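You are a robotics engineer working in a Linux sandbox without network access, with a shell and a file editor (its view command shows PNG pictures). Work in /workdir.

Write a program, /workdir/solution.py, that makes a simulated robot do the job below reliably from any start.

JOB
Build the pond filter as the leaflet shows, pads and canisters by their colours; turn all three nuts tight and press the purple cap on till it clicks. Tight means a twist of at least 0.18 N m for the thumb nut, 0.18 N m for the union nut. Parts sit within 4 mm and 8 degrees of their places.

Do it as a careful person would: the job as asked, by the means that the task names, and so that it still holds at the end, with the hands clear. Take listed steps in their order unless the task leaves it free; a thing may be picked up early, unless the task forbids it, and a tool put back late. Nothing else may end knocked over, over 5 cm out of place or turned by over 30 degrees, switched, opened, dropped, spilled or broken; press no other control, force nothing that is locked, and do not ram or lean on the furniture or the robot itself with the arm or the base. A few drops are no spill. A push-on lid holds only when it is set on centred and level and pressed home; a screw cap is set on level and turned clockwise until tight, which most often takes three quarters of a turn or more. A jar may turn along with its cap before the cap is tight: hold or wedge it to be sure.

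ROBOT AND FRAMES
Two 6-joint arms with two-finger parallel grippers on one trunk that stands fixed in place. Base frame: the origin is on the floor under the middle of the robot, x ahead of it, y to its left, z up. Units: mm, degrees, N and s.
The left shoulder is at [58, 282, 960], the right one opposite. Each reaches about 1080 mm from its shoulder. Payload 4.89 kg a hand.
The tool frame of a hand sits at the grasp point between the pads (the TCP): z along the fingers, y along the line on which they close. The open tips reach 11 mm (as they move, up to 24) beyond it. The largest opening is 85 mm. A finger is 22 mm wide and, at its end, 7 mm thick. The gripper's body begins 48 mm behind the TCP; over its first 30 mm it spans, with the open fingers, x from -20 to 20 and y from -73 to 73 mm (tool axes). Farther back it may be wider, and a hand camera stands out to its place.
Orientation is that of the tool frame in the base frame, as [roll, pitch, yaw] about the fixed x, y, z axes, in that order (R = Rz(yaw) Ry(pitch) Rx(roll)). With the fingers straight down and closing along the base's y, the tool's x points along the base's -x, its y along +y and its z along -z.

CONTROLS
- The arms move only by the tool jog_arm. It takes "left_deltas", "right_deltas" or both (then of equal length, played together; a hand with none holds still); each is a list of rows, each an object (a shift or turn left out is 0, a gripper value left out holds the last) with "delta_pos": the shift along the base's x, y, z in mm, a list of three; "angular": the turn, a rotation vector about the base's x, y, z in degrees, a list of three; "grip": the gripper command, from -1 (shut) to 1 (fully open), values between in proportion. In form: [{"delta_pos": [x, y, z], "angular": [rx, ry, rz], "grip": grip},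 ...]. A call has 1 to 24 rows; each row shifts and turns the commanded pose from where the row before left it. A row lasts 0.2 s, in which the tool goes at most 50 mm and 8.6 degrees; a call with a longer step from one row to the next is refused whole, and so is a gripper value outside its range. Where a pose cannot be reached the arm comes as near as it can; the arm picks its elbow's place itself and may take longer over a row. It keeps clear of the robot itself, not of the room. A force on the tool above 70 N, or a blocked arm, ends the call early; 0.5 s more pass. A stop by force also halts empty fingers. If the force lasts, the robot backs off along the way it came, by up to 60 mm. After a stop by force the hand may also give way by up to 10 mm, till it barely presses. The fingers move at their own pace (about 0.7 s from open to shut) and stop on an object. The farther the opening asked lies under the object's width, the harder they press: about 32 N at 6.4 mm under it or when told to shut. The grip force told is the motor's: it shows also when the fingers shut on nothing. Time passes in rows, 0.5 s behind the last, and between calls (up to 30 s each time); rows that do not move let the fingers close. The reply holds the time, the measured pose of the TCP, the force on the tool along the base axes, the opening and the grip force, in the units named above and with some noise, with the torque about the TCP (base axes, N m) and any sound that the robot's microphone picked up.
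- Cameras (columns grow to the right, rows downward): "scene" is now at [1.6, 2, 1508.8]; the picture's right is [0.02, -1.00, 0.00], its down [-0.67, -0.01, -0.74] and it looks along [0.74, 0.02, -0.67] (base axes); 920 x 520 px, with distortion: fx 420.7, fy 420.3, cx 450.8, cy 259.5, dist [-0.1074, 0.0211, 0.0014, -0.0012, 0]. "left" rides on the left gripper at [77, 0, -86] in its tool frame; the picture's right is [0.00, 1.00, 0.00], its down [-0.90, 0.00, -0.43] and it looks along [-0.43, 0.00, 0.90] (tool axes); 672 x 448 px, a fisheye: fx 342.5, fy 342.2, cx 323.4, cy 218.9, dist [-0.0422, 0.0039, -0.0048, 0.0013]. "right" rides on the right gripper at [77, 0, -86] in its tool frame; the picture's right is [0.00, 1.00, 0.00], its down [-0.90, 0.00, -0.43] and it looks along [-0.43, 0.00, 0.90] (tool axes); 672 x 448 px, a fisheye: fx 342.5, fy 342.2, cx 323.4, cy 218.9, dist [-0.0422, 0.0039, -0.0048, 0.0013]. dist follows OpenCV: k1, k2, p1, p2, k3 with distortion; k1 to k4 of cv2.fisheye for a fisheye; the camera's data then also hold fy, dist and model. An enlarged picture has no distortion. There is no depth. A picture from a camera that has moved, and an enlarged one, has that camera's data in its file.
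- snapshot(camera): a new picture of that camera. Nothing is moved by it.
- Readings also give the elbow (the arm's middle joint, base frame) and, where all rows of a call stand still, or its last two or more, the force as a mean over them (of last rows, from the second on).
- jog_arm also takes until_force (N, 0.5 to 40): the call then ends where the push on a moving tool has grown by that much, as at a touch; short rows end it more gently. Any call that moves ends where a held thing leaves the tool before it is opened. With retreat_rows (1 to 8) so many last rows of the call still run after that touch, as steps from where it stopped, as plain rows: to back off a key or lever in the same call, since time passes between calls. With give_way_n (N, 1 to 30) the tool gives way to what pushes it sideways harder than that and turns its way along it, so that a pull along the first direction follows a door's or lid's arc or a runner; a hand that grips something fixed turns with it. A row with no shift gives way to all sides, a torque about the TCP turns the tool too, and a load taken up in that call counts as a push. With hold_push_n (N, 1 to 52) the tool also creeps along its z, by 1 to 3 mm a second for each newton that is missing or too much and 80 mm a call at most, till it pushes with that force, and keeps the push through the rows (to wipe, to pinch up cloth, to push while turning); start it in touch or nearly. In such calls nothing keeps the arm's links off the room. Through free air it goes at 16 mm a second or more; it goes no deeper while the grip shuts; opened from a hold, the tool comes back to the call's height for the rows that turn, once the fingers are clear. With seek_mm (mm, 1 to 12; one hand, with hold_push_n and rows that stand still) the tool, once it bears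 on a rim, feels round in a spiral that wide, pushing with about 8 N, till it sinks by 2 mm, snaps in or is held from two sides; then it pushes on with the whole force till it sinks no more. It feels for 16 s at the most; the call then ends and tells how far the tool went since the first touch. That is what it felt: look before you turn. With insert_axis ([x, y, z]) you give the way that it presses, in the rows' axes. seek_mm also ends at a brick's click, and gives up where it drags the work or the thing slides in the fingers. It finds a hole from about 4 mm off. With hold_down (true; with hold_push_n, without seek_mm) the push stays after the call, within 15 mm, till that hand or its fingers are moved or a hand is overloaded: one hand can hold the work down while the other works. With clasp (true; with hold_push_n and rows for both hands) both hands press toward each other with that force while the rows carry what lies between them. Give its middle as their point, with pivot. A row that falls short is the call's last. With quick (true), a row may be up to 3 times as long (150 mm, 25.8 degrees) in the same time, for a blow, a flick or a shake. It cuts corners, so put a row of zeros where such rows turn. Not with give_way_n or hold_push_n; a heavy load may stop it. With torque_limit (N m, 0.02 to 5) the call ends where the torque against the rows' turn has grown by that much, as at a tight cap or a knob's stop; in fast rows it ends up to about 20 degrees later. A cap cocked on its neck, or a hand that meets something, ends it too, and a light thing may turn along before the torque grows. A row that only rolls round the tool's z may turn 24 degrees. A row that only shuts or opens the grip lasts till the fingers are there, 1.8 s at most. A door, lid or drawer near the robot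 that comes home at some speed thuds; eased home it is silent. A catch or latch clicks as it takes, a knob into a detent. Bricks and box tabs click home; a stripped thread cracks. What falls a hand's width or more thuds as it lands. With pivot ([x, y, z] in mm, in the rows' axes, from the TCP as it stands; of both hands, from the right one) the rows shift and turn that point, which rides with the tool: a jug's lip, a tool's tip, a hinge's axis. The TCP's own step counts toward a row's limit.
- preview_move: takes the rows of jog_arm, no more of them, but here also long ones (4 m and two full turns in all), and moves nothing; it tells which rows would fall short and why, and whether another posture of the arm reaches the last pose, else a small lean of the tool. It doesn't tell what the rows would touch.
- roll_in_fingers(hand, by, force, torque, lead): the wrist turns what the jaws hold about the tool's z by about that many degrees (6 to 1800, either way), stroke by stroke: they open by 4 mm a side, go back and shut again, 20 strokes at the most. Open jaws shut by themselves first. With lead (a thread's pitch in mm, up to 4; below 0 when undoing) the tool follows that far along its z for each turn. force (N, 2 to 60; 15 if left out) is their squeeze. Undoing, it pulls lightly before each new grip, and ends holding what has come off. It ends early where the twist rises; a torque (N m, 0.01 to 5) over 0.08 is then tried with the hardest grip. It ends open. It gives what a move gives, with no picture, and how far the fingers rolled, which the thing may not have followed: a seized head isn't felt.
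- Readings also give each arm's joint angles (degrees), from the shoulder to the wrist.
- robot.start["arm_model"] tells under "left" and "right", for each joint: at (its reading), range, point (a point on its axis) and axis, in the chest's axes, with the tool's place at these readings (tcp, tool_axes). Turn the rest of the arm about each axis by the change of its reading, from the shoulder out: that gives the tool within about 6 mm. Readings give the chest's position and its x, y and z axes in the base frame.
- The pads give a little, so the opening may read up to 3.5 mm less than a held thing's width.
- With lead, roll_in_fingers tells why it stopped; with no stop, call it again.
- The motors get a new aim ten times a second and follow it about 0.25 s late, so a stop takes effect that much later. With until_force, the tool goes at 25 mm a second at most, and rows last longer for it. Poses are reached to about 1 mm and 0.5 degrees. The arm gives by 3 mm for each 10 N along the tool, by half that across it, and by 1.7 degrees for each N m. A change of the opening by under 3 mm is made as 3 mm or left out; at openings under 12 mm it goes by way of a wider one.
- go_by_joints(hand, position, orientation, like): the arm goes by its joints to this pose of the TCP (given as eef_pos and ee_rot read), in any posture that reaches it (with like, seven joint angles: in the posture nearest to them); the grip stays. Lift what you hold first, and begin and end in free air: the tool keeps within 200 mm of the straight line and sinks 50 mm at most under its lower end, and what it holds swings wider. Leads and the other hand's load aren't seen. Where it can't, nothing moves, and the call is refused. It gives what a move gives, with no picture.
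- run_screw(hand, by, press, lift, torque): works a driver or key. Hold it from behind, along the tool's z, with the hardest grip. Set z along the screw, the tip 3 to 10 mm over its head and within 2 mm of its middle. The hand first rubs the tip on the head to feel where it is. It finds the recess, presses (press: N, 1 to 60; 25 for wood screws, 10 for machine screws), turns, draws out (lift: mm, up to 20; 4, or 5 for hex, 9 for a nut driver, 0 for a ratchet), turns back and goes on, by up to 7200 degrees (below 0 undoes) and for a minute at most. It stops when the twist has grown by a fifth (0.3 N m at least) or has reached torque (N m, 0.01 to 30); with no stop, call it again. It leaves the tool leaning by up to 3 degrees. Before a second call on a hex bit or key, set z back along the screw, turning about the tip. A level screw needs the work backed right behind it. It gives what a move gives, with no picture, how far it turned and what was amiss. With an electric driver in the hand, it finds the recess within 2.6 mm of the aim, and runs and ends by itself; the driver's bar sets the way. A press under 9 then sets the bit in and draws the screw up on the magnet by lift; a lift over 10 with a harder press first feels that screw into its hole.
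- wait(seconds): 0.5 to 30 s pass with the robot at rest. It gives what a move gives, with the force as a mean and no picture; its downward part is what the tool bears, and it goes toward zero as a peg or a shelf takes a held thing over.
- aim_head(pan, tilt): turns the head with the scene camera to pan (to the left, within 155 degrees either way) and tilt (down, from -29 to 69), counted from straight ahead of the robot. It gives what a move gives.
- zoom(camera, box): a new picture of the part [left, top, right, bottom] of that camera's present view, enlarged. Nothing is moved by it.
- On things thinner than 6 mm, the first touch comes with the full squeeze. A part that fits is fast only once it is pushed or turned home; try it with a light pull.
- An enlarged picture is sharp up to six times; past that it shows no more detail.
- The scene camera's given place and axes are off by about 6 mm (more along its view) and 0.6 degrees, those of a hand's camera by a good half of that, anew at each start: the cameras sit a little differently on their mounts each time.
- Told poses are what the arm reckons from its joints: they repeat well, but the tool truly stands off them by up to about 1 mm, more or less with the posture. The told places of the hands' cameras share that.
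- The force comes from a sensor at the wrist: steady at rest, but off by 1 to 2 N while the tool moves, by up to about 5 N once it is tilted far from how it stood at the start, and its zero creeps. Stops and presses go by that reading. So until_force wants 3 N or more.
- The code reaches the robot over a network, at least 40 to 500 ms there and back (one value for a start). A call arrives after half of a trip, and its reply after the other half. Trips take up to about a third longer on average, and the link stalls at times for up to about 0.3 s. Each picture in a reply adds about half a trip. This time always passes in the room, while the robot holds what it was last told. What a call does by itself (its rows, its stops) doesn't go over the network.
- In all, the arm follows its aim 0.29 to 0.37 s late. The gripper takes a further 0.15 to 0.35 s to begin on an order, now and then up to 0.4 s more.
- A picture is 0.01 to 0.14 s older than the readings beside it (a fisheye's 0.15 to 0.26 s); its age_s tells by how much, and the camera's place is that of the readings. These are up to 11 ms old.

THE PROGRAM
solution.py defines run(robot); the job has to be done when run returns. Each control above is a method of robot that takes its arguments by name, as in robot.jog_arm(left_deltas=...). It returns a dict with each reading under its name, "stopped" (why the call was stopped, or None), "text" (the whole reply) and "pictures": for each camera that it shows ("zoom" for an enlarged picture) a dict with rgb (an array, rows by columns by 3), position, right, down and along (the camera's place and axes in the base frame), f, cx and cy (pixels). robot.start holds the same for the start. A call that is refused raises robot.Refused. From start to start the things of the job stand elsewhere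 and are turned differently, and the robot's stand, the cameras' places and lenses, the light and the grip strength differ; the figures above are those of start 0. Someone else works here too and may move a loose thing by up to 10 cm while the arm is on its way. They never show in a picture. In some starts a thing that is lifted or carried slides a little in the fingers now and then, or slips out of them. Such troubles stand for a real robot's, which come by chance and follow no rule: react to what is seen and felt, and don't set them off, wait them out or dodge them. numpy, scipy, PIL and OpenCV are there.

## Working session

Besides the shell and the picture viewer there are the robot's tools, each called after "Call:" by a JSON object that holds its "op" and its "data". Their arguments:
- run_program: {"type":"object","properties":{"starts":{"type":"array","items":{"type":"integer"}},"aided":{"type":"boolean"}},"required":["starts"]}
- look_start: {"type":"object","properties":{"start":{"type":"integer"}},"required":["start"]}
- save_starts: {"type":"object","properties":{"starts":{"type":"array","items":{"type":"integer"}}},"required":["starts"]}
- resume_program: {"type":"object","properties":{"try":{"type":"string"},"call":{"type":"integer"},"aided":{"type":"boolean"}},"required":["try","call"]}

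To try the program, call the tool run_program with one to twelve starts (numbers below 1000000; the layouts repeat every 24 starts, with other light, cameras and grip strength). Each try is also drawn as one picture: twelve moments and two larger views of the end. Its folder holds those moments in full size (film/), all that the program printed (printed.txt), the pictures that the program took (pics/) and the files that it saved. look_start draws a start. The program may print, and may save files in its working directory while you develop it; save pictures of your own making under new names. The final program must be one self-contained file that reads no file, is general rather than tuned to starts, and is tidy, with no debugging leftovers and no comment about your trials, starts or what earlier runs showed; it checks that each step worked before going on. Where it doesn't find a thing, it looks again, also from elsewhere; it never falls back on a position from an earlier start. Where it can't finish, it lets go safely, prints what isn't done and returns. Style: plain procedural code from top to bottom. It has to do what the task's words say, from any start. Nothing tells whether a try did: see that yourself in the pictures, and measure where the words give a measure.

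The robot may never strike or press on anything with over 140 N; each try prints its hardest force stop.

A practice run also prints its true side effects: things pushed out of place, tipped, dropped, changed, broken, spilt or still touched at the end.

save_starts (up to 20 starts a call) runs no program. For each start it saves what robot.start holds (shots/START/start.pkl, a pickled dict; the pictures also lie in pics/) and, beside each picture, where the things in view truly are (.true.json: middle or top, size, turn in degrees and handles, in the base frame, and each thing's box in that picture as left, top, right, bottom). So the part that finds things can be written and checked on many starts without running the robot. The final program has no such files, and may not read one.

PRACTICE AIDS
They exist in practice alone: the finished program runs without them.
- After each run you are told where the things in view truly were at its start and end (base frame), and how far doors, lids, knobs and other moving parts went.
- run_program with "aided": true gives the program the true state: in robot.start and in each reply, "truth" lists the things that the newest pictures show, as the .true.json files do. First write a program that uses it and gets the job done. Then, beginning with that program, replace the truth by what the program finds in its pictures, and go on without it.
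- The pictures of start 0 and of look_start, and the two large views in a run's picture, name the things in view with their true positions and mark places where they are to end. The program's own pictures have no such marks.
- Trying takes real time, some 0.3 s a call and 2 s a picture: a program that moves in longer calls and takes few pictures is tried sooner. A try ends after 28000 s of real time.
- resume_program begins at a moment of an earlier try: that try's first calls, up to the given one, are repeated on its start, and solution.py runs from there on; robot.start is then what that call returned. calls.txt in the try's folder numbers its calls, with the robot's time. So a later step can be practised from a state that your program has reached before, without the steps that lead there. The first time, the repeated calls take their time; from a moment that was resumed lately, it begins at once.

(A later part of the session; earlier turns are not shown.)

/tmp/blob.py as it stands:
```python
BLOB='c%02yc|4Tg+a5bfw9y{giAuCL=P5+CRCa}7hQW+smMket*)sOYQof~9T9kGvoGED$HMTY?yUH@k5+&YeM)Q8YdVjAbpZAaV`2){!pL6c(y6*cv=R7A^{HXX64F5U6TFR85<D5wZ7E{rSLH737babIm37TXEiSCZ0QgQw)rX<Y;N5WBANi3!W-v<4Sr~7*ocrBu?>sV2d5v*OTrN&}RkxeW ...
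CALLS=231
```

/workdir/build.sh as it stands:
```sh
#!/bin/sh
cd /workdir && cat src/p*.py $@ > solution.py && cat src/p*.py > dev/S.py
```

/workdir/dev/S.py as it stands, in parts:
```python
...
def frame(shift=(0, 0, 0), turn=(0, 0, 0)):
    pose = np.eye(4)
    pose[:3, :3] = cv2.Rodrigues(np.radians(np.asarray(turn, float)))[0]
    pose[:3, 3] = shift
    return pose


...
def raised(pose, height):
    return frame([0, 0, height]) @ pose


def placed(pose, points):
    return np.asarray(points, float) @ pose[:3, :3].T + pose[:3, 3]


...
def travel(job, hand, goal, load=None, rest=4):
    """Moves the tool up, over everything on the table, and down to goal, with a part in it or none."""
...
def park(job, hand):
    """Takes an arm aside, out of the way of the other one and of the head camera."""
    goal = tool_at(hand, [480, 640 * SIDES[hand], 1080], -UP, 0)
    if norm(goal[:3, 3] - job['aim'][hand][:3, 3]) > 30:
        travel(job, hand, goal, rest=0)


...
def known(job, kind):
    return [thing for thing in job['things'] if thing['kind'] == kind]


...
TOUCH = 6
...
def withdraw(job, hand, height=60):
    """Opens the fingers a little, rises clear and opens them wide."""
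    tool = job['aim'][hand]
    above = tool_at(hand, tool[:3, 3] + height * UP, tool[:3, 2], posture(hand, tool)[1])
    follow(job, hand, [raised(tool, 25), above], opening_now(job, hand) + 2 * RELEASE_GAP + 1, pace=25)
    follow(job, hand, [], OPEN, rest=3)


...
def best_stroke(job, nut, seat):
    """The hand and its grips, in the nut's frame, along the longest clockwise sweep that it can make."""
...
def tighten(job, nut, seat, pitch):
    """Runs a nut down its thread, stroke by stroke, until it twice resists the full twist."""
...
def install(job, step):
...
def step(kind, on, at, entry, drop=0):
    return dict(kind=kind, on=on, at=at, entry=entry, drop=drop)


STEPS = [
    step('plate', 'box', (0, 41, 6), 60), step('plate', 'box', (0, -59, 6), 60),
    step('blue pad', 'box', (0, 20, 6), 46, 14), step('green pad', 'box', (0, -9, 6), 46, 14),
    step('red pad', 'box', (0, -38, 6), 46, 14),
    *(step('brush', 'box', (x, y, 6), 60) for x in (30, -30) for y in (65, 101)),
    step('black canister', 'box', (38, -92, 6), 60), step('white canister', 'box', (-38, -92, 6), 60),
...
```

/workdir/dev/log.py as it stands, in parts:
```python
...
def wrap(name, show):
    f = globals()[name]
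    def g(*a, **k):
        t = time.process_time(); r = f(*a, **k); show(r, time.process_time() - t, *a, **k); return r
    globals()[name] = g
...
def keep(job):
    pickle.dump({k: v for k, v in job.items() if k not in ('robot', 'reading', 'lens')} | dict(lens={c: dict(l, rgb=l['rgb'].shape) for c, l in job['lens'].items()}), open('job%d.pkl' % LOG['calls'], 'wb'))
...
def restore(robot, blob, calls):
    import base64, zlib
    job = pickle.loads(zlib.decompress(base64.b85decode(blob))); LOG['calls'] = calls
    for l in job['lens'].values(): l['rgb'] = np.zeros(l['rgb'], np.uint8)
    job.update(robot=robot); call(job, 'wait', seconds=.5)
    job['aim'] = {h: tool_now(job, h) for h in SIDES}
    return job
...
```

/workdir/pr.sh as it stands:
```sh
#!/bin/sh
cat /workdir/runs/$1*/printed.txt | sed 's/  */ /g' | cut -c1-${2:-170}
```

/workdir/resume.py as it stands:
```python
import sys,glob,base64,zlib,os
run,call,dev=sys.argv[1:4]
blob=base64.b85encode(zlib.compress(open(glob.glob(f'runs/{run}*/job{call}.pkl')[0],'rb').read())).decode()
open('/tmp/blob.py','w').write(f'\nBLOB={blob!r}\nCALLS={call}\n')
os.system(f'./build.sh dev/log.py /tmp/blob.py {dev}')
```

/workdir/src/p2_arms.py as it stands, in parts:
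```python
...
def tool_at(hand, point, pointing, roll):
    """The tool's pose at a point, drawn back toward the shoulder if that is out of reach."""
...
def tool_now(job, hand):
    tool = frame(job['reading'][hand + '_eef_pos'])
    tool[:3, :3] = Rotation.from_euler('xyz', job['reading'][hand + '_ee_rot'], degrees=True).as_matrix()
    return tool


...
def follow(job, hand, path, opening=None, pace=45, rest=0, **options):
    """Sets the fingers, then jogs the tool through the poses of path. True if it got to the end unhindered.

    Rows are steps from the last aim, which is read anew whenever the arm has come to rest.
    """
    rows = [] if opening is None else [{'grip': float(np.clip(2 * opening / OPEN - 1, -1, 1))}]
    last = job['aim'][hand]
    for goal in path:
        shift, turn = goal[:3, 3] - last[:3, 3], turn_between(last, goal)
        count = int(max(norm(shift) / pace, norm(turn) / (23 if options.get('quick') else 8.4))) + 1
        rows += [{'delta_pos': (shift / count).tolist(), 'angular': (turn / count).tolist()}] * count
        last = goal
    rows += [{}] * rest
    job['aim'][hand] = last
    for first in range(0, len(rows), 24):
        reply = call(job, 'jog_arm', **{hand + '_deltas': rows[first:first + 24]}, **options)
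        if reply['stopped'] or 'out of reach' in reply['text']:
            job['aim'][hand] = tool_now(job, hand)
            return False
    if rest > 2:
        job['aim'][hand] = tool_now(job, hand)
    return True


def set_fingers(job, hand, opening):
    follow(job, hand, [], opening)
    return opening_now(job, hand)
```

```bash
cd /workdir && cat src/p8*.py; cat dev/log.py dev/e6.py dev/e8.py
```

```text
# ---------------------------------------------------------------- handling

IN_HAND = np.array([1, .3, .7, .7, 1.5, .7])
TOUCH = 6


def picture_of(job, hand, part, margin=25):
    view = look(job, hand, around(placed(part['pose'], corners_of(SHAPES[part['kind']])), margin))
    return among(view, others(job, part))


def locate(job, hand, part):
    """Measures a loose part with the hand's camera. False if it isn't where it was."""
    shape, pose = SHAPES[part['kind']], part['pose']
    view = picture_of(job, hand, part)
    tilt = 2 if placed(pose, corners_of(shape))[:, 2].min() > job['table'] + 3 else .05
    pose, share = measure([view], shape, pose, [3, 3, .2, tilt, tilt, 6], reach=12)
    part['pose'] = pose
    return share > .5


def take(job, part, move):
    """Grips a part as planned. False if it has to be looked for or planned for again."""
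    hand, width, planned = move['hand'], move['width'], part['pose']
    park(job, next(other for other in SIDES if other != hand))
    if not travel(job, hand, raised(planned @ move['grip'], LIFT)):
        return False
    if not locate(job, hand, part):
        take_stock(job)
        return False
    tool = part['pose'] @ move['grip']
    if norm(tool[:3, 3] - (planned @ move['grip'])[:3, 3]) > 6 or norm(turn_between(planned, part['pose'])) > 6:
        return False
    if not (follow(job, hand, [raised(tool, 25)], width + 2 * PICK_GAP, rest=3)
            and follow(job, hand, [raised(tool, 20), tool], until_force=TOUCH)):
        withdraw(job, hand)
        return False
    if set_fingers(job, hand, .45 * width if 'pad' in part['kind'] else 0) < .55 * width:
        withdraw(job, hand)
        return False
    part['hold'] = inv(move['grip'])
    return True


def withdraw(job, hand, height=60):
    """Opens the fingers a little, rises clear and opens them wide."""
    tool = job['aim'][hand]
    above = tool_at(hand, tool[:3, 3] + height * UP, tool[:3, 2], posture(hand, tool)[1])
    follow(job, hand, [raised(tool, 25), above], opening_now(job, hand) + 2 * RELEASE_GAP + 1, pace=25)
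    follow(job, hand, [], OPEN, rest=3)


def measure_hold(job, hand, part, width):
    """Measures how a part sits in the fingers, allowing for its having slid. Gives the picture."""
    tool = tool_now(job, hand)
    squash = np.diag([1, opening_now(job, hand) / width if 'pad' in part['kind'] else 1, 1, 1])
    part['pose'] = tool @ part['hold']
    view = picture_of(job, hand, part, 45)
    squashed = tool @ squash @ part['hold']
    firm, slid = (measure([view], SHAPES[part['kind']], squashed, IN_HAND * play, tool @ frame([0, 0, 15]), reach)
                  for play, reach in ((1, 6), ([4, 1, 6, 1, 6, 1], 20)))
    pose, share = slid if slid[1] > firm[1] + .08 else firm
    part['pose'] = pose @ inv(squashed) @ part['pose']
    part['hold'] = inv(tool) @ part['pose']
    return view if share > .4 else None


def put(job, part, move, step):
    """Carries the held part to its goal, lowers it until it bears, and lets go."""
    hand, goal = move['hand'], move['goal']
    entry = step['entry'] if move['final'] else 0
    if not (follow(job, hand, [raised(job['aim'][hand], 40)], pace=20)
            and travel(job, hand, raised(goal @ move['grip'], entry + 25), part)):
        return False
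    view = measure_hold(job, hand, part, move['width'])
    if not view:
        return False
    tool = goal @ inv(part['hold'])
    follow(job, hand, [raised(tool, entry + 15), raised(tool, entry + 8)], rest=3)
    follow(job, hand, [raised(tool, entry + 4), raised(tool, -2 * (not step['drop']))], until_force=TOUCH)
    part['pose'] = tool_now(job, hand) @ part['hold']
    print('  stop above goal', (part['pose'] - goal)[:3, 3], job['reading'][hand + '_ft_force'])
    withdraw(job, hand)
    part['pose'] = raised(part['pose'], -step['drop'] * move['final'])
    return True


def inspect(job, hand, part, seat):
    """Measures a part that has been let go. True if it sits in its seat."""
    part['pose'], share = measure([picture_of(job, hand, part)], SHAPES[part['kind']], part['pose'], [1, 1, 2, 1, 1, 1])
    print('  inspect', (part['pose'] - seat)[:3, 3], angle(part['pose'][:3, 2], UP), share)
    return share > .3 and norm((part['pose'] - seat)[:3, 3]) < 13.5 and angle(part['pose'][:3, 2], UP) < 7


def best_stroke(job, nut, seat):
    """The hand and its grips, in the nut's frame, along the longest clockwise sweep that it can make."""
    rolls = {(way, turn): posture(way[0], tool)[1] for way, turn, _, tool in possible_holds(job, nut, seat, 4.5, 35)}
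    strokes = []
    for way, first in rolls:
        turns = [first]
        while len(turns) < 12 and abs(rolls.get((way, (turns[-1] - 15) % 360), 999) - rolls[way, turns[-1] % 360]) < 60:
            turns.append(turns[-1] - 15)
        strokes.append((len(turns) - (way[2] / 17) ** 2, way, np.arange(first, turns[-1] - 1, -7.5)))
    _, (hand, _, lean), turns = best_of(strokes, 1)[0]
    grip = grip_pose(nut['kind'], *GRIPS[nut['kind']][0][:2], lean)
    print('  stroke', hand, lean, turns[0], turns[-1])
    return hand, [frame(turn=[0, 0, turn]) @ grip for turn in turns]


def tighten(job, nut, seat, pitch):
    """Runs a nut down its thread, stroke by stroke, until it twice resists the full twist."""
    hand, grips = best_stroke(job, nut, seat)
    width, axis = GRIPS[nut['kind']][0][1], frame(nut['pose'][:3, 3])
    park(job, next(other for other in SIDES if other != hand))
    travel(job, hand, raised(axis @ grips[0], 28))
    follow(job, hand, [raised(axis @ grips[0], 20), axis @ grips[0]], width + 9, until_force=TOUCH)
    resisted = 0
    for _ in range(40):
        lower = raised(axis, -min(pitch * (len(grips) - 1) / 48, axis[2, 3] - seat[2, 3]))
        path = [pose @ grip for pose, grip in zip(np.linspace(axis, lower, len(grips)), grips)]
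        if follow(job, hand, path[1:], 0, torque_limit=.27):
            axis, resisted = lower, 0
        else:
            resisted += 1
        done = int(np.argmin([norm(turn_between(tool, job['aim'][hand])) for tool in path]))
        r = job['reading']; print('   stroke', done, resisted, r[hand + '_torque'], r[hand + '_ft_force'], r[hand + '_width'], (tool_now(job, hand) - path[done])[:3, 3])
        follow(job, hand, [axis @ grip for grip in grips[:max(done, 1):3][::-1]], width + 9, quick=True)
        if resisted == 2:
            break
    withdraw(job, hand)
    inspect(job, hand, nut, seat)
    return resisted == 2


def install(job, step):
    seat = known(job, step['on'])[0]['pose'] @ frame(step['at'])
    for _ in range(6):
        parts = [thing for thing in known(job, step['kind']) if not thing['seated']]
        if not parts:
            take_stock(job)
            continue
        moves = [(plan(job, part, raised(seat, step['drop']), step['entry']), part) for part in parts]
        move, part = min(moves, key=lambda pair: pair[0]['cost'] if pair[0] else np.inf)
        if not move:
            return False
        if not take(job, part, move):
            continue
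        if not put(job, part, move, step):
            return False
        if move['final'] and inspect(job, move['hand'], part, seat):
            part['seated'] = True
            return True
    return False


def step(kind, on, at, entry, drop=0):
    return dict(kind=kind, on=on, at=at, entry=entry, drop=drop)


STEPS = [
    step('plate', 'box', (0, 41, 6), 60), step('plate', 'box', (0, -59, 6), 60),
    step('blue pad', 'box', (0, 20, 6), 46, 14), step('green pad', 'box', (0, -9, 6), 46, 14),
    step('red pad', 'box', (0, -38, 6), 46, 14),
    *(step('brush', 'box', (x, y, 6), 60) for x in (30, -30) for y in (65, 101)),
    step('black canister', 'box', (38, -92, 6), 60), step('white canister', 'box', (-38, -92, 6), 60),
    step('lid', 'box', (0, 0, 65.4), 24),
    step('thumb nut', 'box', (0, -141, 70), 12), step('thumb nut', 'box', (0, 141, 70), 12),
    step('hose tail', 'lid', (0, 83, 34.1), 11), step('union nut', 'lid', (0, 83, 33), 52),
    step('sleeve', 'lid', (0, -92, -49.9), 89, 3), step('lamp', 'lid', (0, -92, -30.9), 85),
    step('cap', 'lid', (0, -92, 32.6), 38),
]


def begin(robot):
    pictures = robot.start['pictures']
    job = dict(robot=robot, reading=robot.start, lens=pictures, table=TABLE_GUESS, things=[],
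               mount=dict(left=CAMERA_MOUNT, right=CAMERA_MOUNT, scene=camera_pose(pictures['scene'])))
    job['aim'] = {hand: tool_now(job, hand) for hand in SIDES}
    survey(overview(job), job['table'], job['things'], KIT[:3])
    job['box'] = known(job, 'box')[0]
    pair = [placed(thing['pose'], corners_of(SHAPES[thing['kind']])) for thing in job['things'][:2]]
    scene_view = look(job, 'scene', around(np.vstack(pair), 20))
    calibrate(job, scene_view, calibration_views(job))
    take_stock(job)
    job['used'] = np.array([thing['pose'][:2, 3] for thing in job['things']])
    return job


import pickle, time, traceback
np.set_printoptions(precision=2, suppress=True, linewidth=200)
LOG = dict(views=[], depth=0, calls=0, fits=[])
def six(T): return np.r_[T[:3,3],turn_between(np.eye(4),T)]
def wrap(name, show):
    f = globals()[name]
    def g(*a, **k):
        t = time.process_time(); r = f(*a, **k); show(r, time.process_time() - t, *a, **k); return r
    globals()[name] = g
def _call(r, t, job, control, **k):
    LOG['calls'] += 1
    if r.get('stopped') and 'until_force' not in k or 'out of reach' in r['text']: print('  !!', LOG['calls'], r['stopped'], [l for l in r['text'].split('\n') if 'reach' in l])
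    for l in r['text'].split('\n'):
        if 'sound' in l or 'heard' in l: print('  ~', LOG['calls'], l)
wrap('call', _call)
def _look(r, t, job, cam, pts):
    r['n'] = len(LOG['views']); LOG['views'].append(dict(r, rgb=cv2.imencode('.jpg', r['rgb'][..., ::-1], [1, 97, cv2.IMWRITE_JPEG_SAMPLING_FACTOR, cv2.IMWRITE_JPEG_SAMPLING_FACTOR_444])[1], blinds=[], call=LOG['calls'], opening=opening_now(job, cam) if cam in SIDES else 0, things=[dict(x) for x in job['things']], table=job['table']))
wrap('look', _look)
def _measure(r, t, views, shape, pose, spread, axes=None, reach=8):
    if views[0]['camera'] != 'scene' and not LOG['depth']:
        kind = [k for k in SHAPES if SHAPES[k] is shape]; A = axes if axes is not None else frame(placed(pose, middle_of(shape)))
        LOG['fits'].append((views[0]['n'], kind, pose, r[0], spread, axes, reach, r[1]))
        print('   m', views[0]['n'], *kind, six(inv(A) @ r[0] @ inv(pose) @ A), '%.2f' % r[1])
wrap('measure', _measure)
_survey = survey
def survey(views, table, things, kinds):
    LOG['depth'] += 1; n = len(things); t = time.process_time(); _survey(views, table, things, kinds); LOG['depth'] -= 1
    print('  survey view', views[0]['n'], len(things) - n, 'of', len(kinds), '%.0fs' % (time.process_time() - t), [x['kind'] for x in things[n:] if x['pose'][2, 2] < .7])
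wrap('plan', lambda r, t, job, part, *a: print('  plan', part['kind'], part['pose'][:3, 3].round(), r and ('%.1f' % r['cost'], r['way'], r['final'], r['goal'][:3, 3].round().tolist()), '%.1fs' % t))
wrap('calibrate', lambda r, t, job, *a: print('calibrated %.3f' % r, six(job['box']['pose']), *[six(inv(CAMERA_MOUNT) @ job['mount'][h]) for h in SIDES]))
wrap('take', lambda r, t, job, part, move: print('  take', r, opening_now(job, move['hand']), job['reading'][move['hand'] + '_grip_force']))
def keep(job):
    pickle.dump({k: v for k, v in job.items() if k not in ('robot', 'reading', 'lens')} | dict(lens={c: dict(l, rgb=l['rgb'].shape) for c, l in job['lens'].items()}), open('job%d.pkl' % LOG['calls'], 'wb'))
def _install(r, t, job, step):
    print('== %s %s %s  call %d  t=%.0f' % (step['kind'], step['at'], r, LOG['calls'], job['reading']['time'])); keep(job)
wrap('install', _install)
def restore(robot, blob, calls):
    import base64, zlib
    job = pickle.loads(zlib.decompress(base64.b85decode(blob))); LOG['calls'] = calls
    for l in job['lens'].values(): l['rgb'] = np.zeros(l['rgb'], np.uint8)
    job.update(robot=robot); call(job, 'wait', seconds=.5)
    job['aim'] = {h: tool_now(job, h) for h in SIDES}
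    return job
def guarded(f):
    def run(robot):
        try: f(robot)
        except Exception: print(traceback.format_exc())
        pickle.dump(LOG, open('log.pkl', 'wb')); print(' ' * 3000)
    return run
KK=['']
def spy(kind):
    KK[0]=kind
    def show(r,t,job,hand,path,opening=None,**k):
        rd=job['reading']; tr=job['robot'].snapshot(camera=hand).get('truth',[]) if KK[0] else []; LOG['calls']+=bool(KK[0])
        print('   f',LOG['calls'],r,'open',opening,rd[hand+'_width'],rd[hand+'_grip_force'],rd[hand+'_eef_pos'],rd[hand+'_ft_force'],[(t['centre'],t['yaw'],t['tilt']) for t in tr if KK[0] in t['name']])
    wrap('follow',show)
@guarded
def run(robot):
    job = begin(robot); keep(job); print('begun', LOG['calls'])
    for s in STEPS[:13]:
        if not install(job, s): break
@guarded
def run(robot):
    global LEANS
    job = restore(robot,BLOB,CALLS); h='right'
    def tr(k): print('   truth',[(t['centre'],t['yaw'],t['tilt'],t['foot_top_z'],t['size']) for t in call(job,'snapshot',camera='scene')['truth'] if k in t['name']])
    seat=lambda s:known(job,s['on'])[0]['pose']@frame(s['at'])
    near=lambda s:min(known(job,s['kind']),key=lambda t:norm((t['pose']-seat(s))[:3,3]))
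    A=LEANS; LEANS=[-20,20]
    tighten(job,near(STEPS[12]),seat(STEPS[12]),1); tr('thumb'); LEANS=A
    install(job,STEPS[13]); tr('thumb'); tighten(job,near(STEPS[13]),seat(STEPS[13]),1); tr('thumb')
    install(job,STEPS[14]); tr('tail')
    install(job,STEPS[15]); tr('union'); keep(job)
```

```bash
cd /workdir && ls runs/015_start0 runs/015_start0/film; tail -5 runs/015_start0/calls.txt; ./pr.sh 015 | tail -70
```

```text
runs/015_start0:
calls.txt
film
film.png
job295.pkl
job347.pkl
job361.pkl
job362.pkl
log.pkl
pics
printed.txt
solution.py

runs/015_start0/film:
00_501s.png
01_533s.png
02_597s.png
03_629s.png
04_640s.png
05_677s.png
06_746s.png
07_787s.png
08_830s.png
09_856s.png
10_919s.png
11_920s.png
358 914.2 s jog_arm
359 916.4 s jog_arm
360 918.6 s jog_arm
361 918.9 s zoom
362 919.3 s snapshot
 stroke 22 0 [-0.13, 0.29, 0.01] [0.9, 3.2, 0.4] 28.1 [ 0.23 -1.27 3.78]
 stroke 22 0 [-0.05, -0.05, 0.05] [-1.0, 2.9, 0.5] 27.4 [ 0.53 -0.87 3.84]
 stroke 22 0 [-0.04, -0.02, -0.01] [1.0, 1.5, -0.5] 28.1 [ 0.53 -1.67 4.3 ]
 stroke 22 0 [-0.06, -0.01, -0.02] [0.7, 2.1, -0.5] 27.4 [ 0.73 -1.47 5.25]
 stroke 22 0 [-0.01, 0.04, -0.01] [-0.1, 2.0, 0.3] 28.1 [ 0.73 -1.27 5.01]
 !! 261 stopped in row 5 (right hand): the torque grew by the amount asked; the commanded pose is now the measured one []
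 stroke 3 1 [0.07, -0.14, -0.22] [1.0, 0.6, -2.3] 27.4 [ 0.93 -1.69 5.48]
 !! 263 stopped in row 4 (right hand): the torque grew by the amount asked; the commanded pose is now the measured one []
 stroke 1 2 [0.12, -0.03, -0.25] [2.8, 0.5, -1.3] 27.4 [0.71 0.59 0.23]
 m 0 thumb nut [-0.02 -1.87 -1.58 -1.73 -0.04 -0.01] 0.42
 inspect [-0.56 -2.32 5.12] 1.2675995132388422 0.4217472570793179
 truth [([890.0, -142.0, 834.0], -107.0, 0, [811.0, 858.0], [28.0, 28.0, 47.0]), ([836.0, -383.0, 753.0], 159.0, 87, [738.0, 769.0], [28.0, 28.0, 47.0])]
 plan thumb nut [ 812. -374. 752.] ('32.1', ('right', 0, -85), False, [676.0, 131.0, 752.0]) 3.2s
 m 1 thumb nut [ 1.85 -0.54 -0.04 -0. -0. 0.27] 0.67
 take True 28.1 31.7
 m 2 thumb nut [ 0.86 0.16 0.66 -0. -0.75 -0.24] 0.71
 m 2 thumb nut [ 0.75 0.16 1.03 0. -0.76 -0.25] 0.74
 stop above goal [-0.03 0.43 -0.96] [0.2, 0.0, 0.2]
 plan thumb nut [675. 131. 751.] ('13.5', ('left', 0, -45), True, [890.0, 141.0, 810.0]) 0.4s
 m 3 thumb nut [-2.72 2.42 -0.02 0. -0. 0.53] 0.73
 take True 26.6 31.4
 m 4 thumb nut [ 1.29 0.14 0.99 -0.17 1.61 0.15] 0.64
 m 4 thumb nut [-0.16 0.15 3.78 -0.16 3.85 0.16] 0.63
 stop above goal [0.28 0.06 7.73] [0.3, 1.5, 3.8]
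 m 5 thumb nut [ 0.12 0.21 -0.65 -0.32 -0.06 -0. ] 0.62
 inspect [0.44 0.11 7.08] 0.41374594357927746 0.6222987953647676
== thumb nut (0, 141, 70) True call 295 t=707
 truth [([890.0, -141.0, 834.0], -107.0, 0, [811.0, 858.0], [28.0, 28.0, 47.0]), ([890.0, 141.0, 840.0], 74.0, 0, [817.0, 864.0], [28.0, 28.0, 47.0])]
 stroke left 0 0.0 -165.0
 stroke 22 0 [-0.13, 0.39, 0.05] [-2.5, 1.3, 2.3] 27.4 [-0.93 -0.24 0.02]
 stroke 22 0 [-0.19, 0.19, 0.05] [-2.9, 1.6, 1.5] 28.1 [-0.83 -0.24 -0.23]
 stroke 22 0 [-0.09, 0.04, 0.03] [-3.2, 1.2, 1.4] 27.4 [-0.33 -0.24 0.73]
 stroke 22 0 [-0.09, 0.16, 0.03] [-3.2, 1.6, 1.5] 28.1 [-0.53 -0.14 1.19]
 stroke 22 0 [-0.13, 0.11, 0.01] [0.5, 1.1, -0.4] 27.4 [-0.23 -0.14 1.55]
 stroke 22 0 [-0.1, 0.21, 0.04] [1.2, 0.9, 1.5] 28.1 [-0.23 -0.04 2.21]
 stroke 22 0 [-0.09, 0.16, -0.01] [0.8, 0.7, 0.9] 27.4 [-0.23 0.06 2.57]
 stroke 22 0 [-0.09, 0.14, 0.02] [1.2, 0.6, 1.3] 28.1 [0.07 0.06 3.32]
 stroke 22 0 [-0.12, 0.08, -0.02] [0.1, 1.0, -0.7] 27.4 [-0.43 0.06 2.98]
 stroke 22 0 [-0.13, 0.06, 0.0] [0.5, 1.2, 0.8] 28.1 [-0.13 0.06 4.14]
 stroke 22 0 [-0.12, 0.06, 0.02] [0.6, 0.8, 1.1] 27.4 [0.27 0.26 4.8 ]
 stroke 22 0 [-0.02, 0.14, 0.04] [0.7, 0.3, 1.3] 28.1 [-0.43 -0.14 4.86]
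 stroke 22 0 [-0.21, 0.09, 0.0] [0.1, 0.7, 0.1] 27.4 [-0.23 -0.04 5.22]
 !! 326 stopped in row 5 (left hand): the torque grew by the amount asked; the commanded pose is now the measured one []
 stroke 2 1 [-0.51, 0.26, -0.25] [0.5, 1.7, 1.8] 28.1 [-0.13 -0.34 5.66]
 !! 328 stopped in row 4 (left hand): the torque grew by the amount asked; the commanded pose is now the measured one []
 stroke 0 2 [0.26, 0.12, -0.26] [1.7, 0.4, 1.2] 27.4 [ 0.07 -0.14 -0.08]
 m 6 thumb nut [-0.18 -0.08 -4.72 0.16 0.12 0.09] 0.61
 inspect [0.19 0.11 2.35] 0.23848346655202546 0.6065063445670839
 truth [([890.0, -141.0, 834.0], -107.0, 0, [811.0, 858.0], [28.0, 28.0, 47.0]), ([891.0, 141.0, 834.0], 71.0, 0, [811.0, 858.0], [28.0, 28.0, 47.0])]
 plan hose tail [ 967. -379. 769.] ('6.5', ('right', 0, -20), True, [890.0, 82.0, 840.0]) 0.4s
 m 7 hose tail [ 0.17 -0.17 0.03 -0.28 -0.06 -0. ] 0.63
 take True 15.2 32.0
 m 8 hose tail [ 0.46 0.2 0.18 -0.33 0.29 0.11] 0.73
 m 8 hose tail [ 0.43 0.2 0.24 -0.34 0.34 0.11] 0.73
 stop above goal [-0.31 -0.1 -0.07] [0.9, 0.5, 3.1]
 m 9 hose tail [-0.49 -0.44 0.65 -0.21 0.1 -0. ] 0.71
 inspect [-0.84 -0.63 0.58] 0.4252369378395638 0.7079473633973281
== hose tail (0, 83, 34.1) True call 347 t=888
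 truth [([890.0, 82.0, 865.0], 14.0, 0, [840.0, 891.0], [24.0, 24.0, 51.0])]
 plan union nut [ 830. -456. 740.] ('10.0', ('right', 0, -25), True, [890.0, 82.0, 839.0]) 0.6s
 m 10 union nut [ 1.62 -0.99 -0.16 0. 0. 0. ] 0.76
 take True 35.1 31.2
 m 11 union nut [-0.21 0.26 1.51 -0.1 1.69 0.04] 0.69
 m 11 union nut [-0.92 0.13 1.58 -0.51 6.42 0.27] 0.61
 stop above goal [-0.23 0.44 6.8 ] [0.7, 0.4, -4.9]
 m 12 union nut [-0.41 0.06 0.19 0.28 -0.06 0. ] 0.79
 inspect [-0.63 0.55 6.99] 0.39543034851299763 0.7920936179070972
== union nut (0, 83, 33) True call 361 t=919
 truth [([890.0, 83.0, 856.0], -150.0, 0, [847.0, 865.0], [36.0, 36.0, 18.0])]
 
```

View /workdir/start0/pics/000_scene.png

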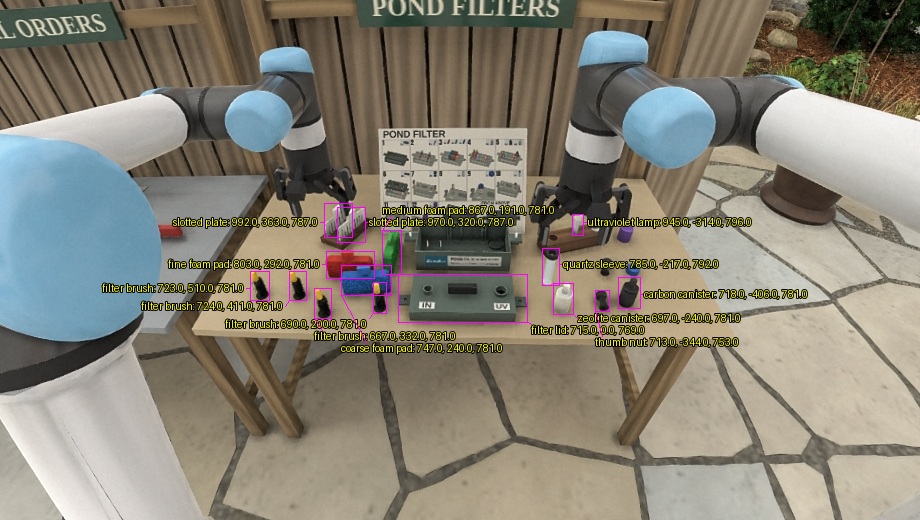

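```bash
cd /workdir && cat > dev/e9.py <<'E'
@guarded
def run(robot):
    job = restore(robot,BLOB,CALLS); h='left'
    def st(n): r=job['reading']; print(n, r[h+'_eef_pos'], r[h+'_ee_rot'], r['time'])
    st('0')
    for d in (.02,.04,.06,.14):
        for k in range(4): call(job,'jog_arm',left_deltas=[{'delta_pos':[0,0,d]}]*24)
        st('z %.2f -> %.2f'%(d,96*d))
    for d in (.02,.06):
        for k in range(4): call(job,'jog_arm',left_deltas=[{'angular':[0,0,d]}]*24)
        st('a %.2f -> %.2f'%(d,96*d))
    for d in (.02,):
        for k in range(8): call(job,'jog_arm',left_deltas=[{'angular':[0,0,3*(-1)**k],'delta_pos':[0,0,d]}]*24)
        st('za %.2f -> %.2f'%(d,8*24*d))
        for k in range(8): call(job,'jog_arm',left_deltas=[{'angular':[0,0,3*(-1)**k],'delta_pos':[0,0,d]}]*24,torque_limit=.3)
        st('za tl %.2f -> %.2f'%(d,8*24*d))
        for k in range(8): call(job,'jog_arm',left_deltas=[{'angular':[0,0,3*(-1)**k],'delta_pos':[0,0,d]}]*24,quick=True)
        st('za q %.2f -> %.2f'%(d,8*24*d))
    print(job['reading']['text'])
E
python resume.py 015 362 dev/e9.py
```

```text
(no output)
```

Call:
{"op": "resume_program", "data": {"try": "015_start0", "call": 362}}

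```text
start 0: the program ran to its end; ended at 1189 s after 49 calls; force stops 0; side effects: none; picture: runs/016_start0/film.png
truly, at the start (base frame, mm): filter brush middle [690.0, 200.0, 781.0], turned 145.0 degrees; filter brush middle [724.0, 411.0, 781.0], turned -7.0 degrees; filter brush middle [667.0, 332.0, 781.0], turned -127.0 degrees; filter brush middle [723.0, 510.0, 781.0], turned 141.0 degrees; slotted plate middle [992.0, 363.0, 787.0], turned -116.0 degrees; slotted plate middle [970.0, 320.0, 787.0], turned -116.0 degrees; coarse foam pad middle [747.0, 240.0, 781.0], turned 6.0 degrees; medium foam pad middle [867.0, 191.0, 781.0], turned -93.0 degrees; fine foam pad middle [803.0, 292.0, 781.0], turned 0.0 degrees; zeolite canister middle [697.0, -240.0, 781.0], turned 154.0 degrees; carbon canister middle [718.0, -406.0, 781.0], turned 136.0 degrees; filter lid middle [715.0, 0.0, 769.0], turned -90.0 degrees; quartz sleeve middle [785.0, -217.0, 792.0], turned -72.0 degrees; ultraviolet lamp middle [945.0, -314.0, 796.0], turned -71.0 degrees; hose tail middle [967.0, -379.0, 794.0], turned -71.0 degrees; thumb nut middle [713.0, -344.0, 753.0], turned 177.0 degrees
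truly, at the end (base frame, mm): filter lid middle [889.0, 0.0, 835.0], turned -90.0 degrees; ultraviolet lamp middle [945.0, -314.0, 796.0], turned -71.0 degrees; hose tail middle [890.0, 82.0, 865.0], turned 14.0 degrees; thumb nut middle [890.0, -141.0, 834.0], turned -107.0 degrees; thumb nut middle [891.0, 141.0, 834.0], turned 70.0 degrees; union nut middle [889.0, 83.0, 856.0], turned -147.0 degrees; filter tank middle [890.0, 0.0, 781.0], turned -90.0 degrees; filter leaflet middle [1075.0, 31.0, 873.0], turned -88.0 degrees; plate holder middle [982.0, 344.0, 750.0], turned -116.0 degrees; tube holder middle [945.0, -314.0, 760.0], turned -71.0 degrees
```

```bash
cd /workdir && ./pr.sh 016 300
```

```text
0 [479.9, 640.3, 1078.1] [179.9, -0.3, -136.6] 917.6
z 0.02 -> 1.92 [479.9, 640.3, 1078.1] [179.9, -0.3, -136.6] 940.3
z 0.04 -> 3.84 [479.9, 640.3, 1078.1] [179.9, -0.3, -136.6] 962.9
z 0.06 -> 5.76 [479.8, 640.0, 1087.2] [179.9, -0.3, -136.6] 985.5
z 0.14 -> 13.44 [480.3, 640.1, 1097.5] [179.9, -0.3, -136.6] 1008.2
a 0.02 -> 1.92 [480.3, 640.1, 1097.5] [179.9, -0.3, -134.6] 1030.8
a 0.06 -> 5.76 [480.3, 640.0, 1097.6] [179.9, -0.3, -129.1] 1053.5
za 0.02 -> 3.84 [480.4, 639.8, 1097.3] [-179.8, -0.3, -128.7] 1098.7
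za tl 0.02 -> 3.84 [480.5, 639.7, 1097.5] [179.9, -0.3, -129.0] 1143.9
za q 0.02 -> 3.84 [479.4, 640.3, 1097.5] [-179.9, -0.4, -128.8] 1189.2
time: 1189.2
left_eef_pos: [479.4, 640.3, 1097.5]
left_ee_rot: [-179.9, -0.4, -128.8]
left_ft_force: [0.7, 0.4, 0.9]
left_torque: [-0.05, 0.11, 0.01]
left_width: 84.7
left_grip_force: 0.1
left_joint angles: [-44.3, -4.6, 0.0, 100.9, 96.0, 89.8, 6.9]
left_elbow: [40.8, 391.1, 1383.9]
right_eef_pos: [884.2, 77.1, 934.9]
right_ee_rot: [-179.7, 26.9, -135.2]
right_ft_force: [0.8, 0.4, -2.2]
right_torque: [0.07, -0.02, 0.01]
right_width: 85.1
right_grip_force: 0.1
right_joint angles: [20.4, 60.0, 0.0, 39.3, 124.3, 79.5, -22.0]
right_elbow: [402.0, -285.0, 1172.1]
left joints allow a turn about the tool's z of: [180.0, -160.0]
chest position: [-0.2, 0.2, 959.8]
chest axes: [[1.0, 0.0, 0.0], [0.0, 1.0, 0.0], [0.0, 0.0, 1.0]]
head pan, tilt: [1.3, 42.4]
 
```

```bash
cd /workdir && python - <<'E'
import re
p='src/p2_arms.py'; s=open(p).read()
s=s.replace("""        rows += [{'delta_pos': (shift / count).tolist(), 'angular': (turn / count).tolist()}] * count
""","""        places = np.linspace(last[:3, 3], goal[:3, 3], count + 1).round(1)
        rows += [{'delta_pos': step.tolist(), 'angular': (turn / count).tolist()} for step in np.diff(places, axis=0)]
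""").replace("""    Rows are steps from the last aim, which is read anew whenever the arm has come to rest.
""","""    Rows are steps in tenths of a mm from the last aim, which is read anew whenever the arm has come to rest.
""")
open(p,'w').write(s)
E
cat > dev/e10.py <<'E'
@guarded
def run(robot):
    job = restore(robot,BLOB,CALLS); h='right'
    def tr(k,cam='scene'): print('   truth',[(t['centre'],t['yaw'],t['tilt'],t['foot_top_z'],t['size']) for t in call(job,'snapshot',camera=cam)['truth'] if k in t['name']])
    seat=lambda s:known(job,s['on'])[0]['pose']@frame(s['at'])
    near=lambda s:min(known(job,s['kind']),key=lambda t:norm((t['pose']-seat(s))[:3,3]))
    wrap('follow',lambda r,t,job,hand,path,opening=None,**k: k.get('quick') and tr('union',hand))
    tighten(job,near(STEPS[15]),seat(STEPS[15]),2); tr('union'); keep(job)
    install(job,STEPS[16]); tr('sleeve')
    install(job,STEPS[17]); tr('lamp')
    install(job,STEPS[18]); tr('cap'); keep(job)
E
python resume.py 015 362 dev/e10.py
```

```text
(no output)
```

Call:
{"op": "resume_program", "data": {"try": "015_start0", "call": 362, "aided": true}}

```text
start 0: the program ran to its end; ended at 1075 s after 69 calls; force stops 0; side effects: none; picture: runs/017_start0/film.png
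truly, at the start (base frame, mm): filter brush middle [690.0, 200.0, 781.0], turned 145.0 degrees; filter brush middle [724.0, 411.0, 781.0], turned -7.0 degrees; filter brush middle [667.0, 332.0, 781.0], turned -127.0 degrees; filter brush middle [723.0, 510.0, 781.0], turned 141.0 degrees; slotted plate middle [992.0, 363.0, 787.0], turned -116.0 degrees; slotted plate middle [970.0, 320.0, 787.0], turned -116.0 degrees; coarse foam pad middle [747.0, 240.0, 781.0], turned 6.0 degrees; medium foam pad middle [867.0, 191.0, 781.0], turned -93.0 degrees; fine foam pad middle [803.0, 292.0, 781.0], turned 0.0 degrees; zeolite canister middle [697.0, -240.0, 781.0], turned 154.0 degrees; carbon canister middle [718.0, -406.0, 781.0], turned 136.0 degrees; filter lid middle [715.0, 0.0, 769.0], turned -90.0 degrees; quartz sleeve middle [785.0, -217.0, 792.0], turned -72.0 degrees; ultraviolet lamp middle [945.0, -314.0, 796.0], turned -71.0 degrees; hose tail middle [967.0, -379.0, 794.0], turned -71.0 degrees; thumb nut middle [713.0, -344.0, 753.0], turned 177.0 degrees
truly, at the end (base frame, mm): filter lid middle [889.0, 0.0, 835.0], turned -90.0 degrees; quartz sleeve middle [890.0, -93.0, 809.0], turned -73.0 degrees; ultraviolet lamp middle [890.0, -93.0, 826.0], turned -61.0 degrees; hose tail middle [890.0, 82.0, 865.0], turned 14.0 degrees; thumb nut middle [890.0, -141.0, 834.0], turned -107.0 degrees; thumb nut middle [891.0, 141.0, 834.0], turned 70.0 degrees; lamp cap middle [889.0, -93.0, 862.0], turned -16.0 degrees; union nut middle [889.0, 83.0, 851.0], turned -145.0 degrees; filter tank middle [890.0, 0.0, 781.0], turned -90.0 degrees; filter leaflet middle [1075.0, 31.0, 873.0], turned -88.0 degrees; tube holder middle [945.0, -314.0, 760.0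], turned -71.0 degrees
```

```bash
cd /workdir && ./pr.sh 017 220
```

```text
 stroke left 0 0.0 -165.0
 stroke 22 0 [-0.13, 0.13, 0.03] [0.7, 0.9, 1.5] 35.9 [-0.39 -0.11 -0.33]
 truth [([889.0, 83.0, 855.0], 48.0, 0, [846.0, 864.0], [36.0, 36.0, 18.0])]
 stroke 22 0 [-0.11, 0.14, 0.02] [0.7, 1.0, 1.2] 35.1 [-0.49 -0.11 -0.32]
 truth [([889.0, 83.0, 854.0], -117.0, 0, [845.0, 863.0], [36.0, 36.0, 18.0])]
 stroke 22 0 [-0.07, 0.16, 0.06] [0.9, 0.6, 1.0] 35.9 [-0.39 -0.01 -0.2 ]
 truth [([889.0, 83.0, 852.0], 78.0, 0, [843.0, 861.0], [36.0, 36.0, 18.0])]
 stroke 22 0 [-0.02, 0.08, 0.0] [0.5, 0.3, 1.1] 35.1 [-0.39 -0.31 -0.28]
 truth [([889.0, 83.0, 851.0], -87.0, 0, [842.0, 860.0], [36.0, 36.0, 18.0])]
 !! 379 stopped in row 12 (left hand): the torque grew by the amount asked; the commanded pose is now the measured one []
 stroke 9 1 [0.02, 0.15, -0.03] [1.3, 0.4, 1.3] 35.1 [-0.59 0.09 -0.21]
 truth [([889.0, 83.0, 851.0], -144.0, 0, [842.0, 860.0], [36.0, 36.0, 18.0])]
 !! 382 stopped in row 4 (left hand): the torque grew by the amount asked; the commanded pose is now the measured one []
 stroke 1 2 [-0.11, 0.15, -0.05] [0.8, 0.4, 1.3] 34.8 [ 0.51 -0.11 0.16]
 truth [([889.0, 83.0, 851.0], -145.0, 0, [842.0, 860.0], [36.0, 36.0, 18.0])]
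 m 0 union nut [-0.56 -0.09 -3.42 -0.48 -0.11 -0. ] 0.78
 inspect [-1.16 0.38 3.57] 0.2664947425957835 0.7831524722203186
 truth [([889.0, 83.0, 851.0], -145.0, 0, [842.0, 860.0], [36.0, 36.0, 18.0])]
 plan sleeve [ 785. -217. 740.] ('12.3', ('right', 0, -10), True, [890.0, -93.0, 759.0]) 0.6s
 m 1 sleeve [ 0.37 0.07 -0.02 -0.01 -0.01 0. ] 0.95
 take True 30.3 32.2
 m 2 sleeve [ 0.29 0.21 0.28 0.43 0.23 -0.08] 0.95
 m 2 sleeve [ 0.23 0.21 0.38 0.43 0.26 -0.08] 0.95
 stop above goal [ 0.07 0. -0.03] [1.0, 0.5, -0.6]
 m 3 sleeve [-0. 0.1 1.42 0. 0.05 0. ] 0.91
 inspect [0.02 0.1 1.39] 0.12839535800618948 0.9088696130009688
== sleeve (0, -92, -49.9) True call 402 t=1018
 truth [([890.0, -93.0, 809.0], -73.0, 0, [757.0, 861.0], [31.0, 31.0, 104.0])]
 plan lamp [ 944. -314. 746.] ('13.8', ('right', 0, -20), True, [890.0, -93.0, 775.0]) 0.4s
 m 4 lamp [ 1.11 -0.68 -0.01 -0.06 -0.35 0. ] 0.98
 take True 21.1 31.0
 m 5 lamp [ 0.34 0.14 0.23 -0.26 -0.08 0.07] 0.88
 m 5 lamp [ 0.07 0.14 0.62 -0.26 0.06 0.07] 0.90
 stop above goal [ 0.15 -0.36 0.55] [0.7, 0.4, 3.7]
 m 6 lamp [ 0.05 0.04 0.7 -0.04 0.07 -0. ] 1.00
 inspect [ 0.12 -0.36 1.24] 0.15773097567389643 1.0
== lamp (0, -92, -30.9) True call 416 t=1046
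 truth [([890.0, -93.0, 826.0], -61.0, 0, [776.0, 877.0], [22.0, 22.0, 101.0]), ([975.0, -474.0, 762.0], -31.0, 0, [740.0, 784.0], [40.0, 40.0, 44.0])]
 plan cap [ 971. -472. 740.] ('7.3', ('right', 0, -10), True, [889.0, -93.0, 838.0]) 0.5s
 m 7 cap [ 2.36 -1.54 -0.36 0. 0. 0.01] 0.74
 take True 38.9 31.9
 m 8 cap [ 0. 0.15 1.75 0.27 -1.12 -0.05] 0.77
 m 8 cap [-4.32 0.03 5.19 -0.16 6.16 0.04] 0.70
 stop above goal [-0.25 -0.22 0.96] [-0.6, 1.0, 1.0]
 m 9 cap [-0.2 0.03 -0.79 -0.07 0.01 -0. ] 0.76
 inspect [-0.44 -0.22 0.17] 0.16085040509552864 0.762007281384031
== cap (0, -92, 32.6) True call 430 t=1074
 truth [([889.0, -93.0, 862.0], -16.0, 0, [840.0, 884.0], [40.0, 40.0, 44.0])]
 
```

```bash
cd /workdir && ls runs/017_start0/*.pkl; tail -3 runs/017_start0/calls.txt; cat > dev/e11.py <<'E'
@guarded
def run(robot):
    job = restore(robot,BLOB,CALLS); h='right'
    def tr(k,cam='scene'): print('   truth',[(t['centre'],t['yaw'],t['tilt'],t['foot_top_z'],t['size']) for t in call(job,'snapshot',camera=cam)['truth'] if k in t['name']])
    def st(n): r=job['reading']; print(n, r[h+'_eef_pos'], r[h+'_ee_rot'], r[h+'_ft_force'], r[h+'_torque'], r[h+'_width'], r['time'], r['stopped'], [l for l in r['text'].split('\n') if not l.startswith(('left','right','chest','head','time'))], [k for k in r if not k.startswith(('left','right','chest','head','time'))])
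    cap=known(job,'cap')[0]; top=placed(cap['pose'],[0,0,45])
    tool=tool_at(h,top,[.3,0,-1],0); tool=tool@frame([0,0,-24])
    follow(job,h,[raised(tool,30),raised(tool,8)],0,rest=3); st('above')
    follow(job,h,[raised(tool,-3)],until_force=4); st('touch')
    for f in (10,20,30,40,50):
        call(job,'jog_arm',right_deltas=[{}]*8,hold_push_n=f,insert_axis=[0,0,-1]); st('push %d'%f); tr('cap',h)
    job['aim'][h]=tool_now(job,h); follow(job,h,[raised(tool,60)],rest=3); tr('cap',h)
    withdraw(job,h)
    nut=known(job,'union nut')[0]
    h,grips=best_stroke(job,nut,nut['pose']); axis=frame(nut['pose'][:3,3])
    park(job,'right' if h=='left' else 'left')
    travel(job, h, raised(axis @ grips[0], 28))
    follow(job, h, [raised(axis @ grips[0], 20), axis @ grips[0]], 45, until_force=TOUCH)
    set_fingers(job,h,0); st('shut')
    for k in range(14):
        call(job,'jog_arm',**{h+'_deltas':[{'angular':[0,0,-1]},{},{}]}); st('turn %d'%k); tr('union',h)
        if abs(job['reading'][h+'_torque'][2])>.5: break
    job['aim'][h]=tool_now(job,h); withdraw(job,h)
E
python resume.py 017 431 dev/e11.py
```

```text
runs/017_start0/job388.pkl
runs/017_start0/job402.pkl
runs/017_start0/job416.pkl
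runs/017_start0/job430.pkl
runs/017_start0/job431.pkl
runs/017_start0/log.pkl
429 1074.0 s jog_arm
430 1074.2 s zoom
431 1074.7 s snapshot
```

Call:
{"op": "resume_program", "data": {"try": "017_start0", "call": 431, "aided": true}}

```text
start 0: the program ran to its end; ended at 1148 s after 51 calls; force stops 0; side effects: none; picture: runs/018_start0/film.png
truly, at the start (base frame, mm): filter brush middle [690.0, 200.0, 781.0], turned 145.0 degrees; filter brush middle [724.0, 411.0, 781.0], turned -7.0 degrees; filter brush middle [667.0, 332.0, 781.0], turned -127.0 degrees; filter brush middle [723.0, 510.0, 781.0], turned 141.0 degrees; slotted plate middle [992.0, 363.0, 787.0], turned -116.0 degrees; slotted plate middle [970.0, 320.0, 787.0], turned -116.0 degrees; coarse foam pad middle [747.0, 240.0, 781.0], turned 6.0 degrees; medium foam pad middle [867.0, 191.0, 781.0], turned -93.0 degrees; fine foam pad middle [803.0, 292.0, 781.0], turned 0.0 degrees; zeolite canister middle [697.0, -240.0, 781.0], turned 154.0 degrees; carbon canister middle [718.0, -406.0, 781.0], turned 136.0 degrees; filter lid middle [715.0, 0.0, 769.0], turned -90.0 degrees; quartz sleeve middle [785.0, -217.0, 792.0], turned -72.0 degrees; ultraviolet lamp middle [945.0, -314.0, 796.0], turned -71.0 degrees; hose tail middle [967.0, -379.0, 794.0], turned -71.0 degrees; thumb nut middle [713.0, -344.0, 753.0], turned 177.0 degrees
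truly, at the end (base frame, mm): filter lid middle [889.0, 0.0, 835.0], turned -90.0 degrees; hose tail middle [890.0, 82.0, 865.0], turned 14.0 degrees; thumb nut middle [890.0, -141.0, 834.0], turned -107.0 degrees; thumb nut middle [891.0, 141.0, 834.0], turned 70.0 degrees; lamp cap middle [889.0, -92.0, 861.0], turned -16.0 degrees; union nut middle [890.0, 83.0, 851.0], turned -151.0 degrees; filter tank middle [890.0, 0.0, 781.0], turned -90.0 degrees; filter leaflet middle [1075.0, 31.0, 873.0], turned -88.0 degrees; plate holder middle [982.0, 344.0, 750.0], turned -116.0 degrees; tube holder middle [945.0, -314.0, 760.0], turned -71.0 degrees
```

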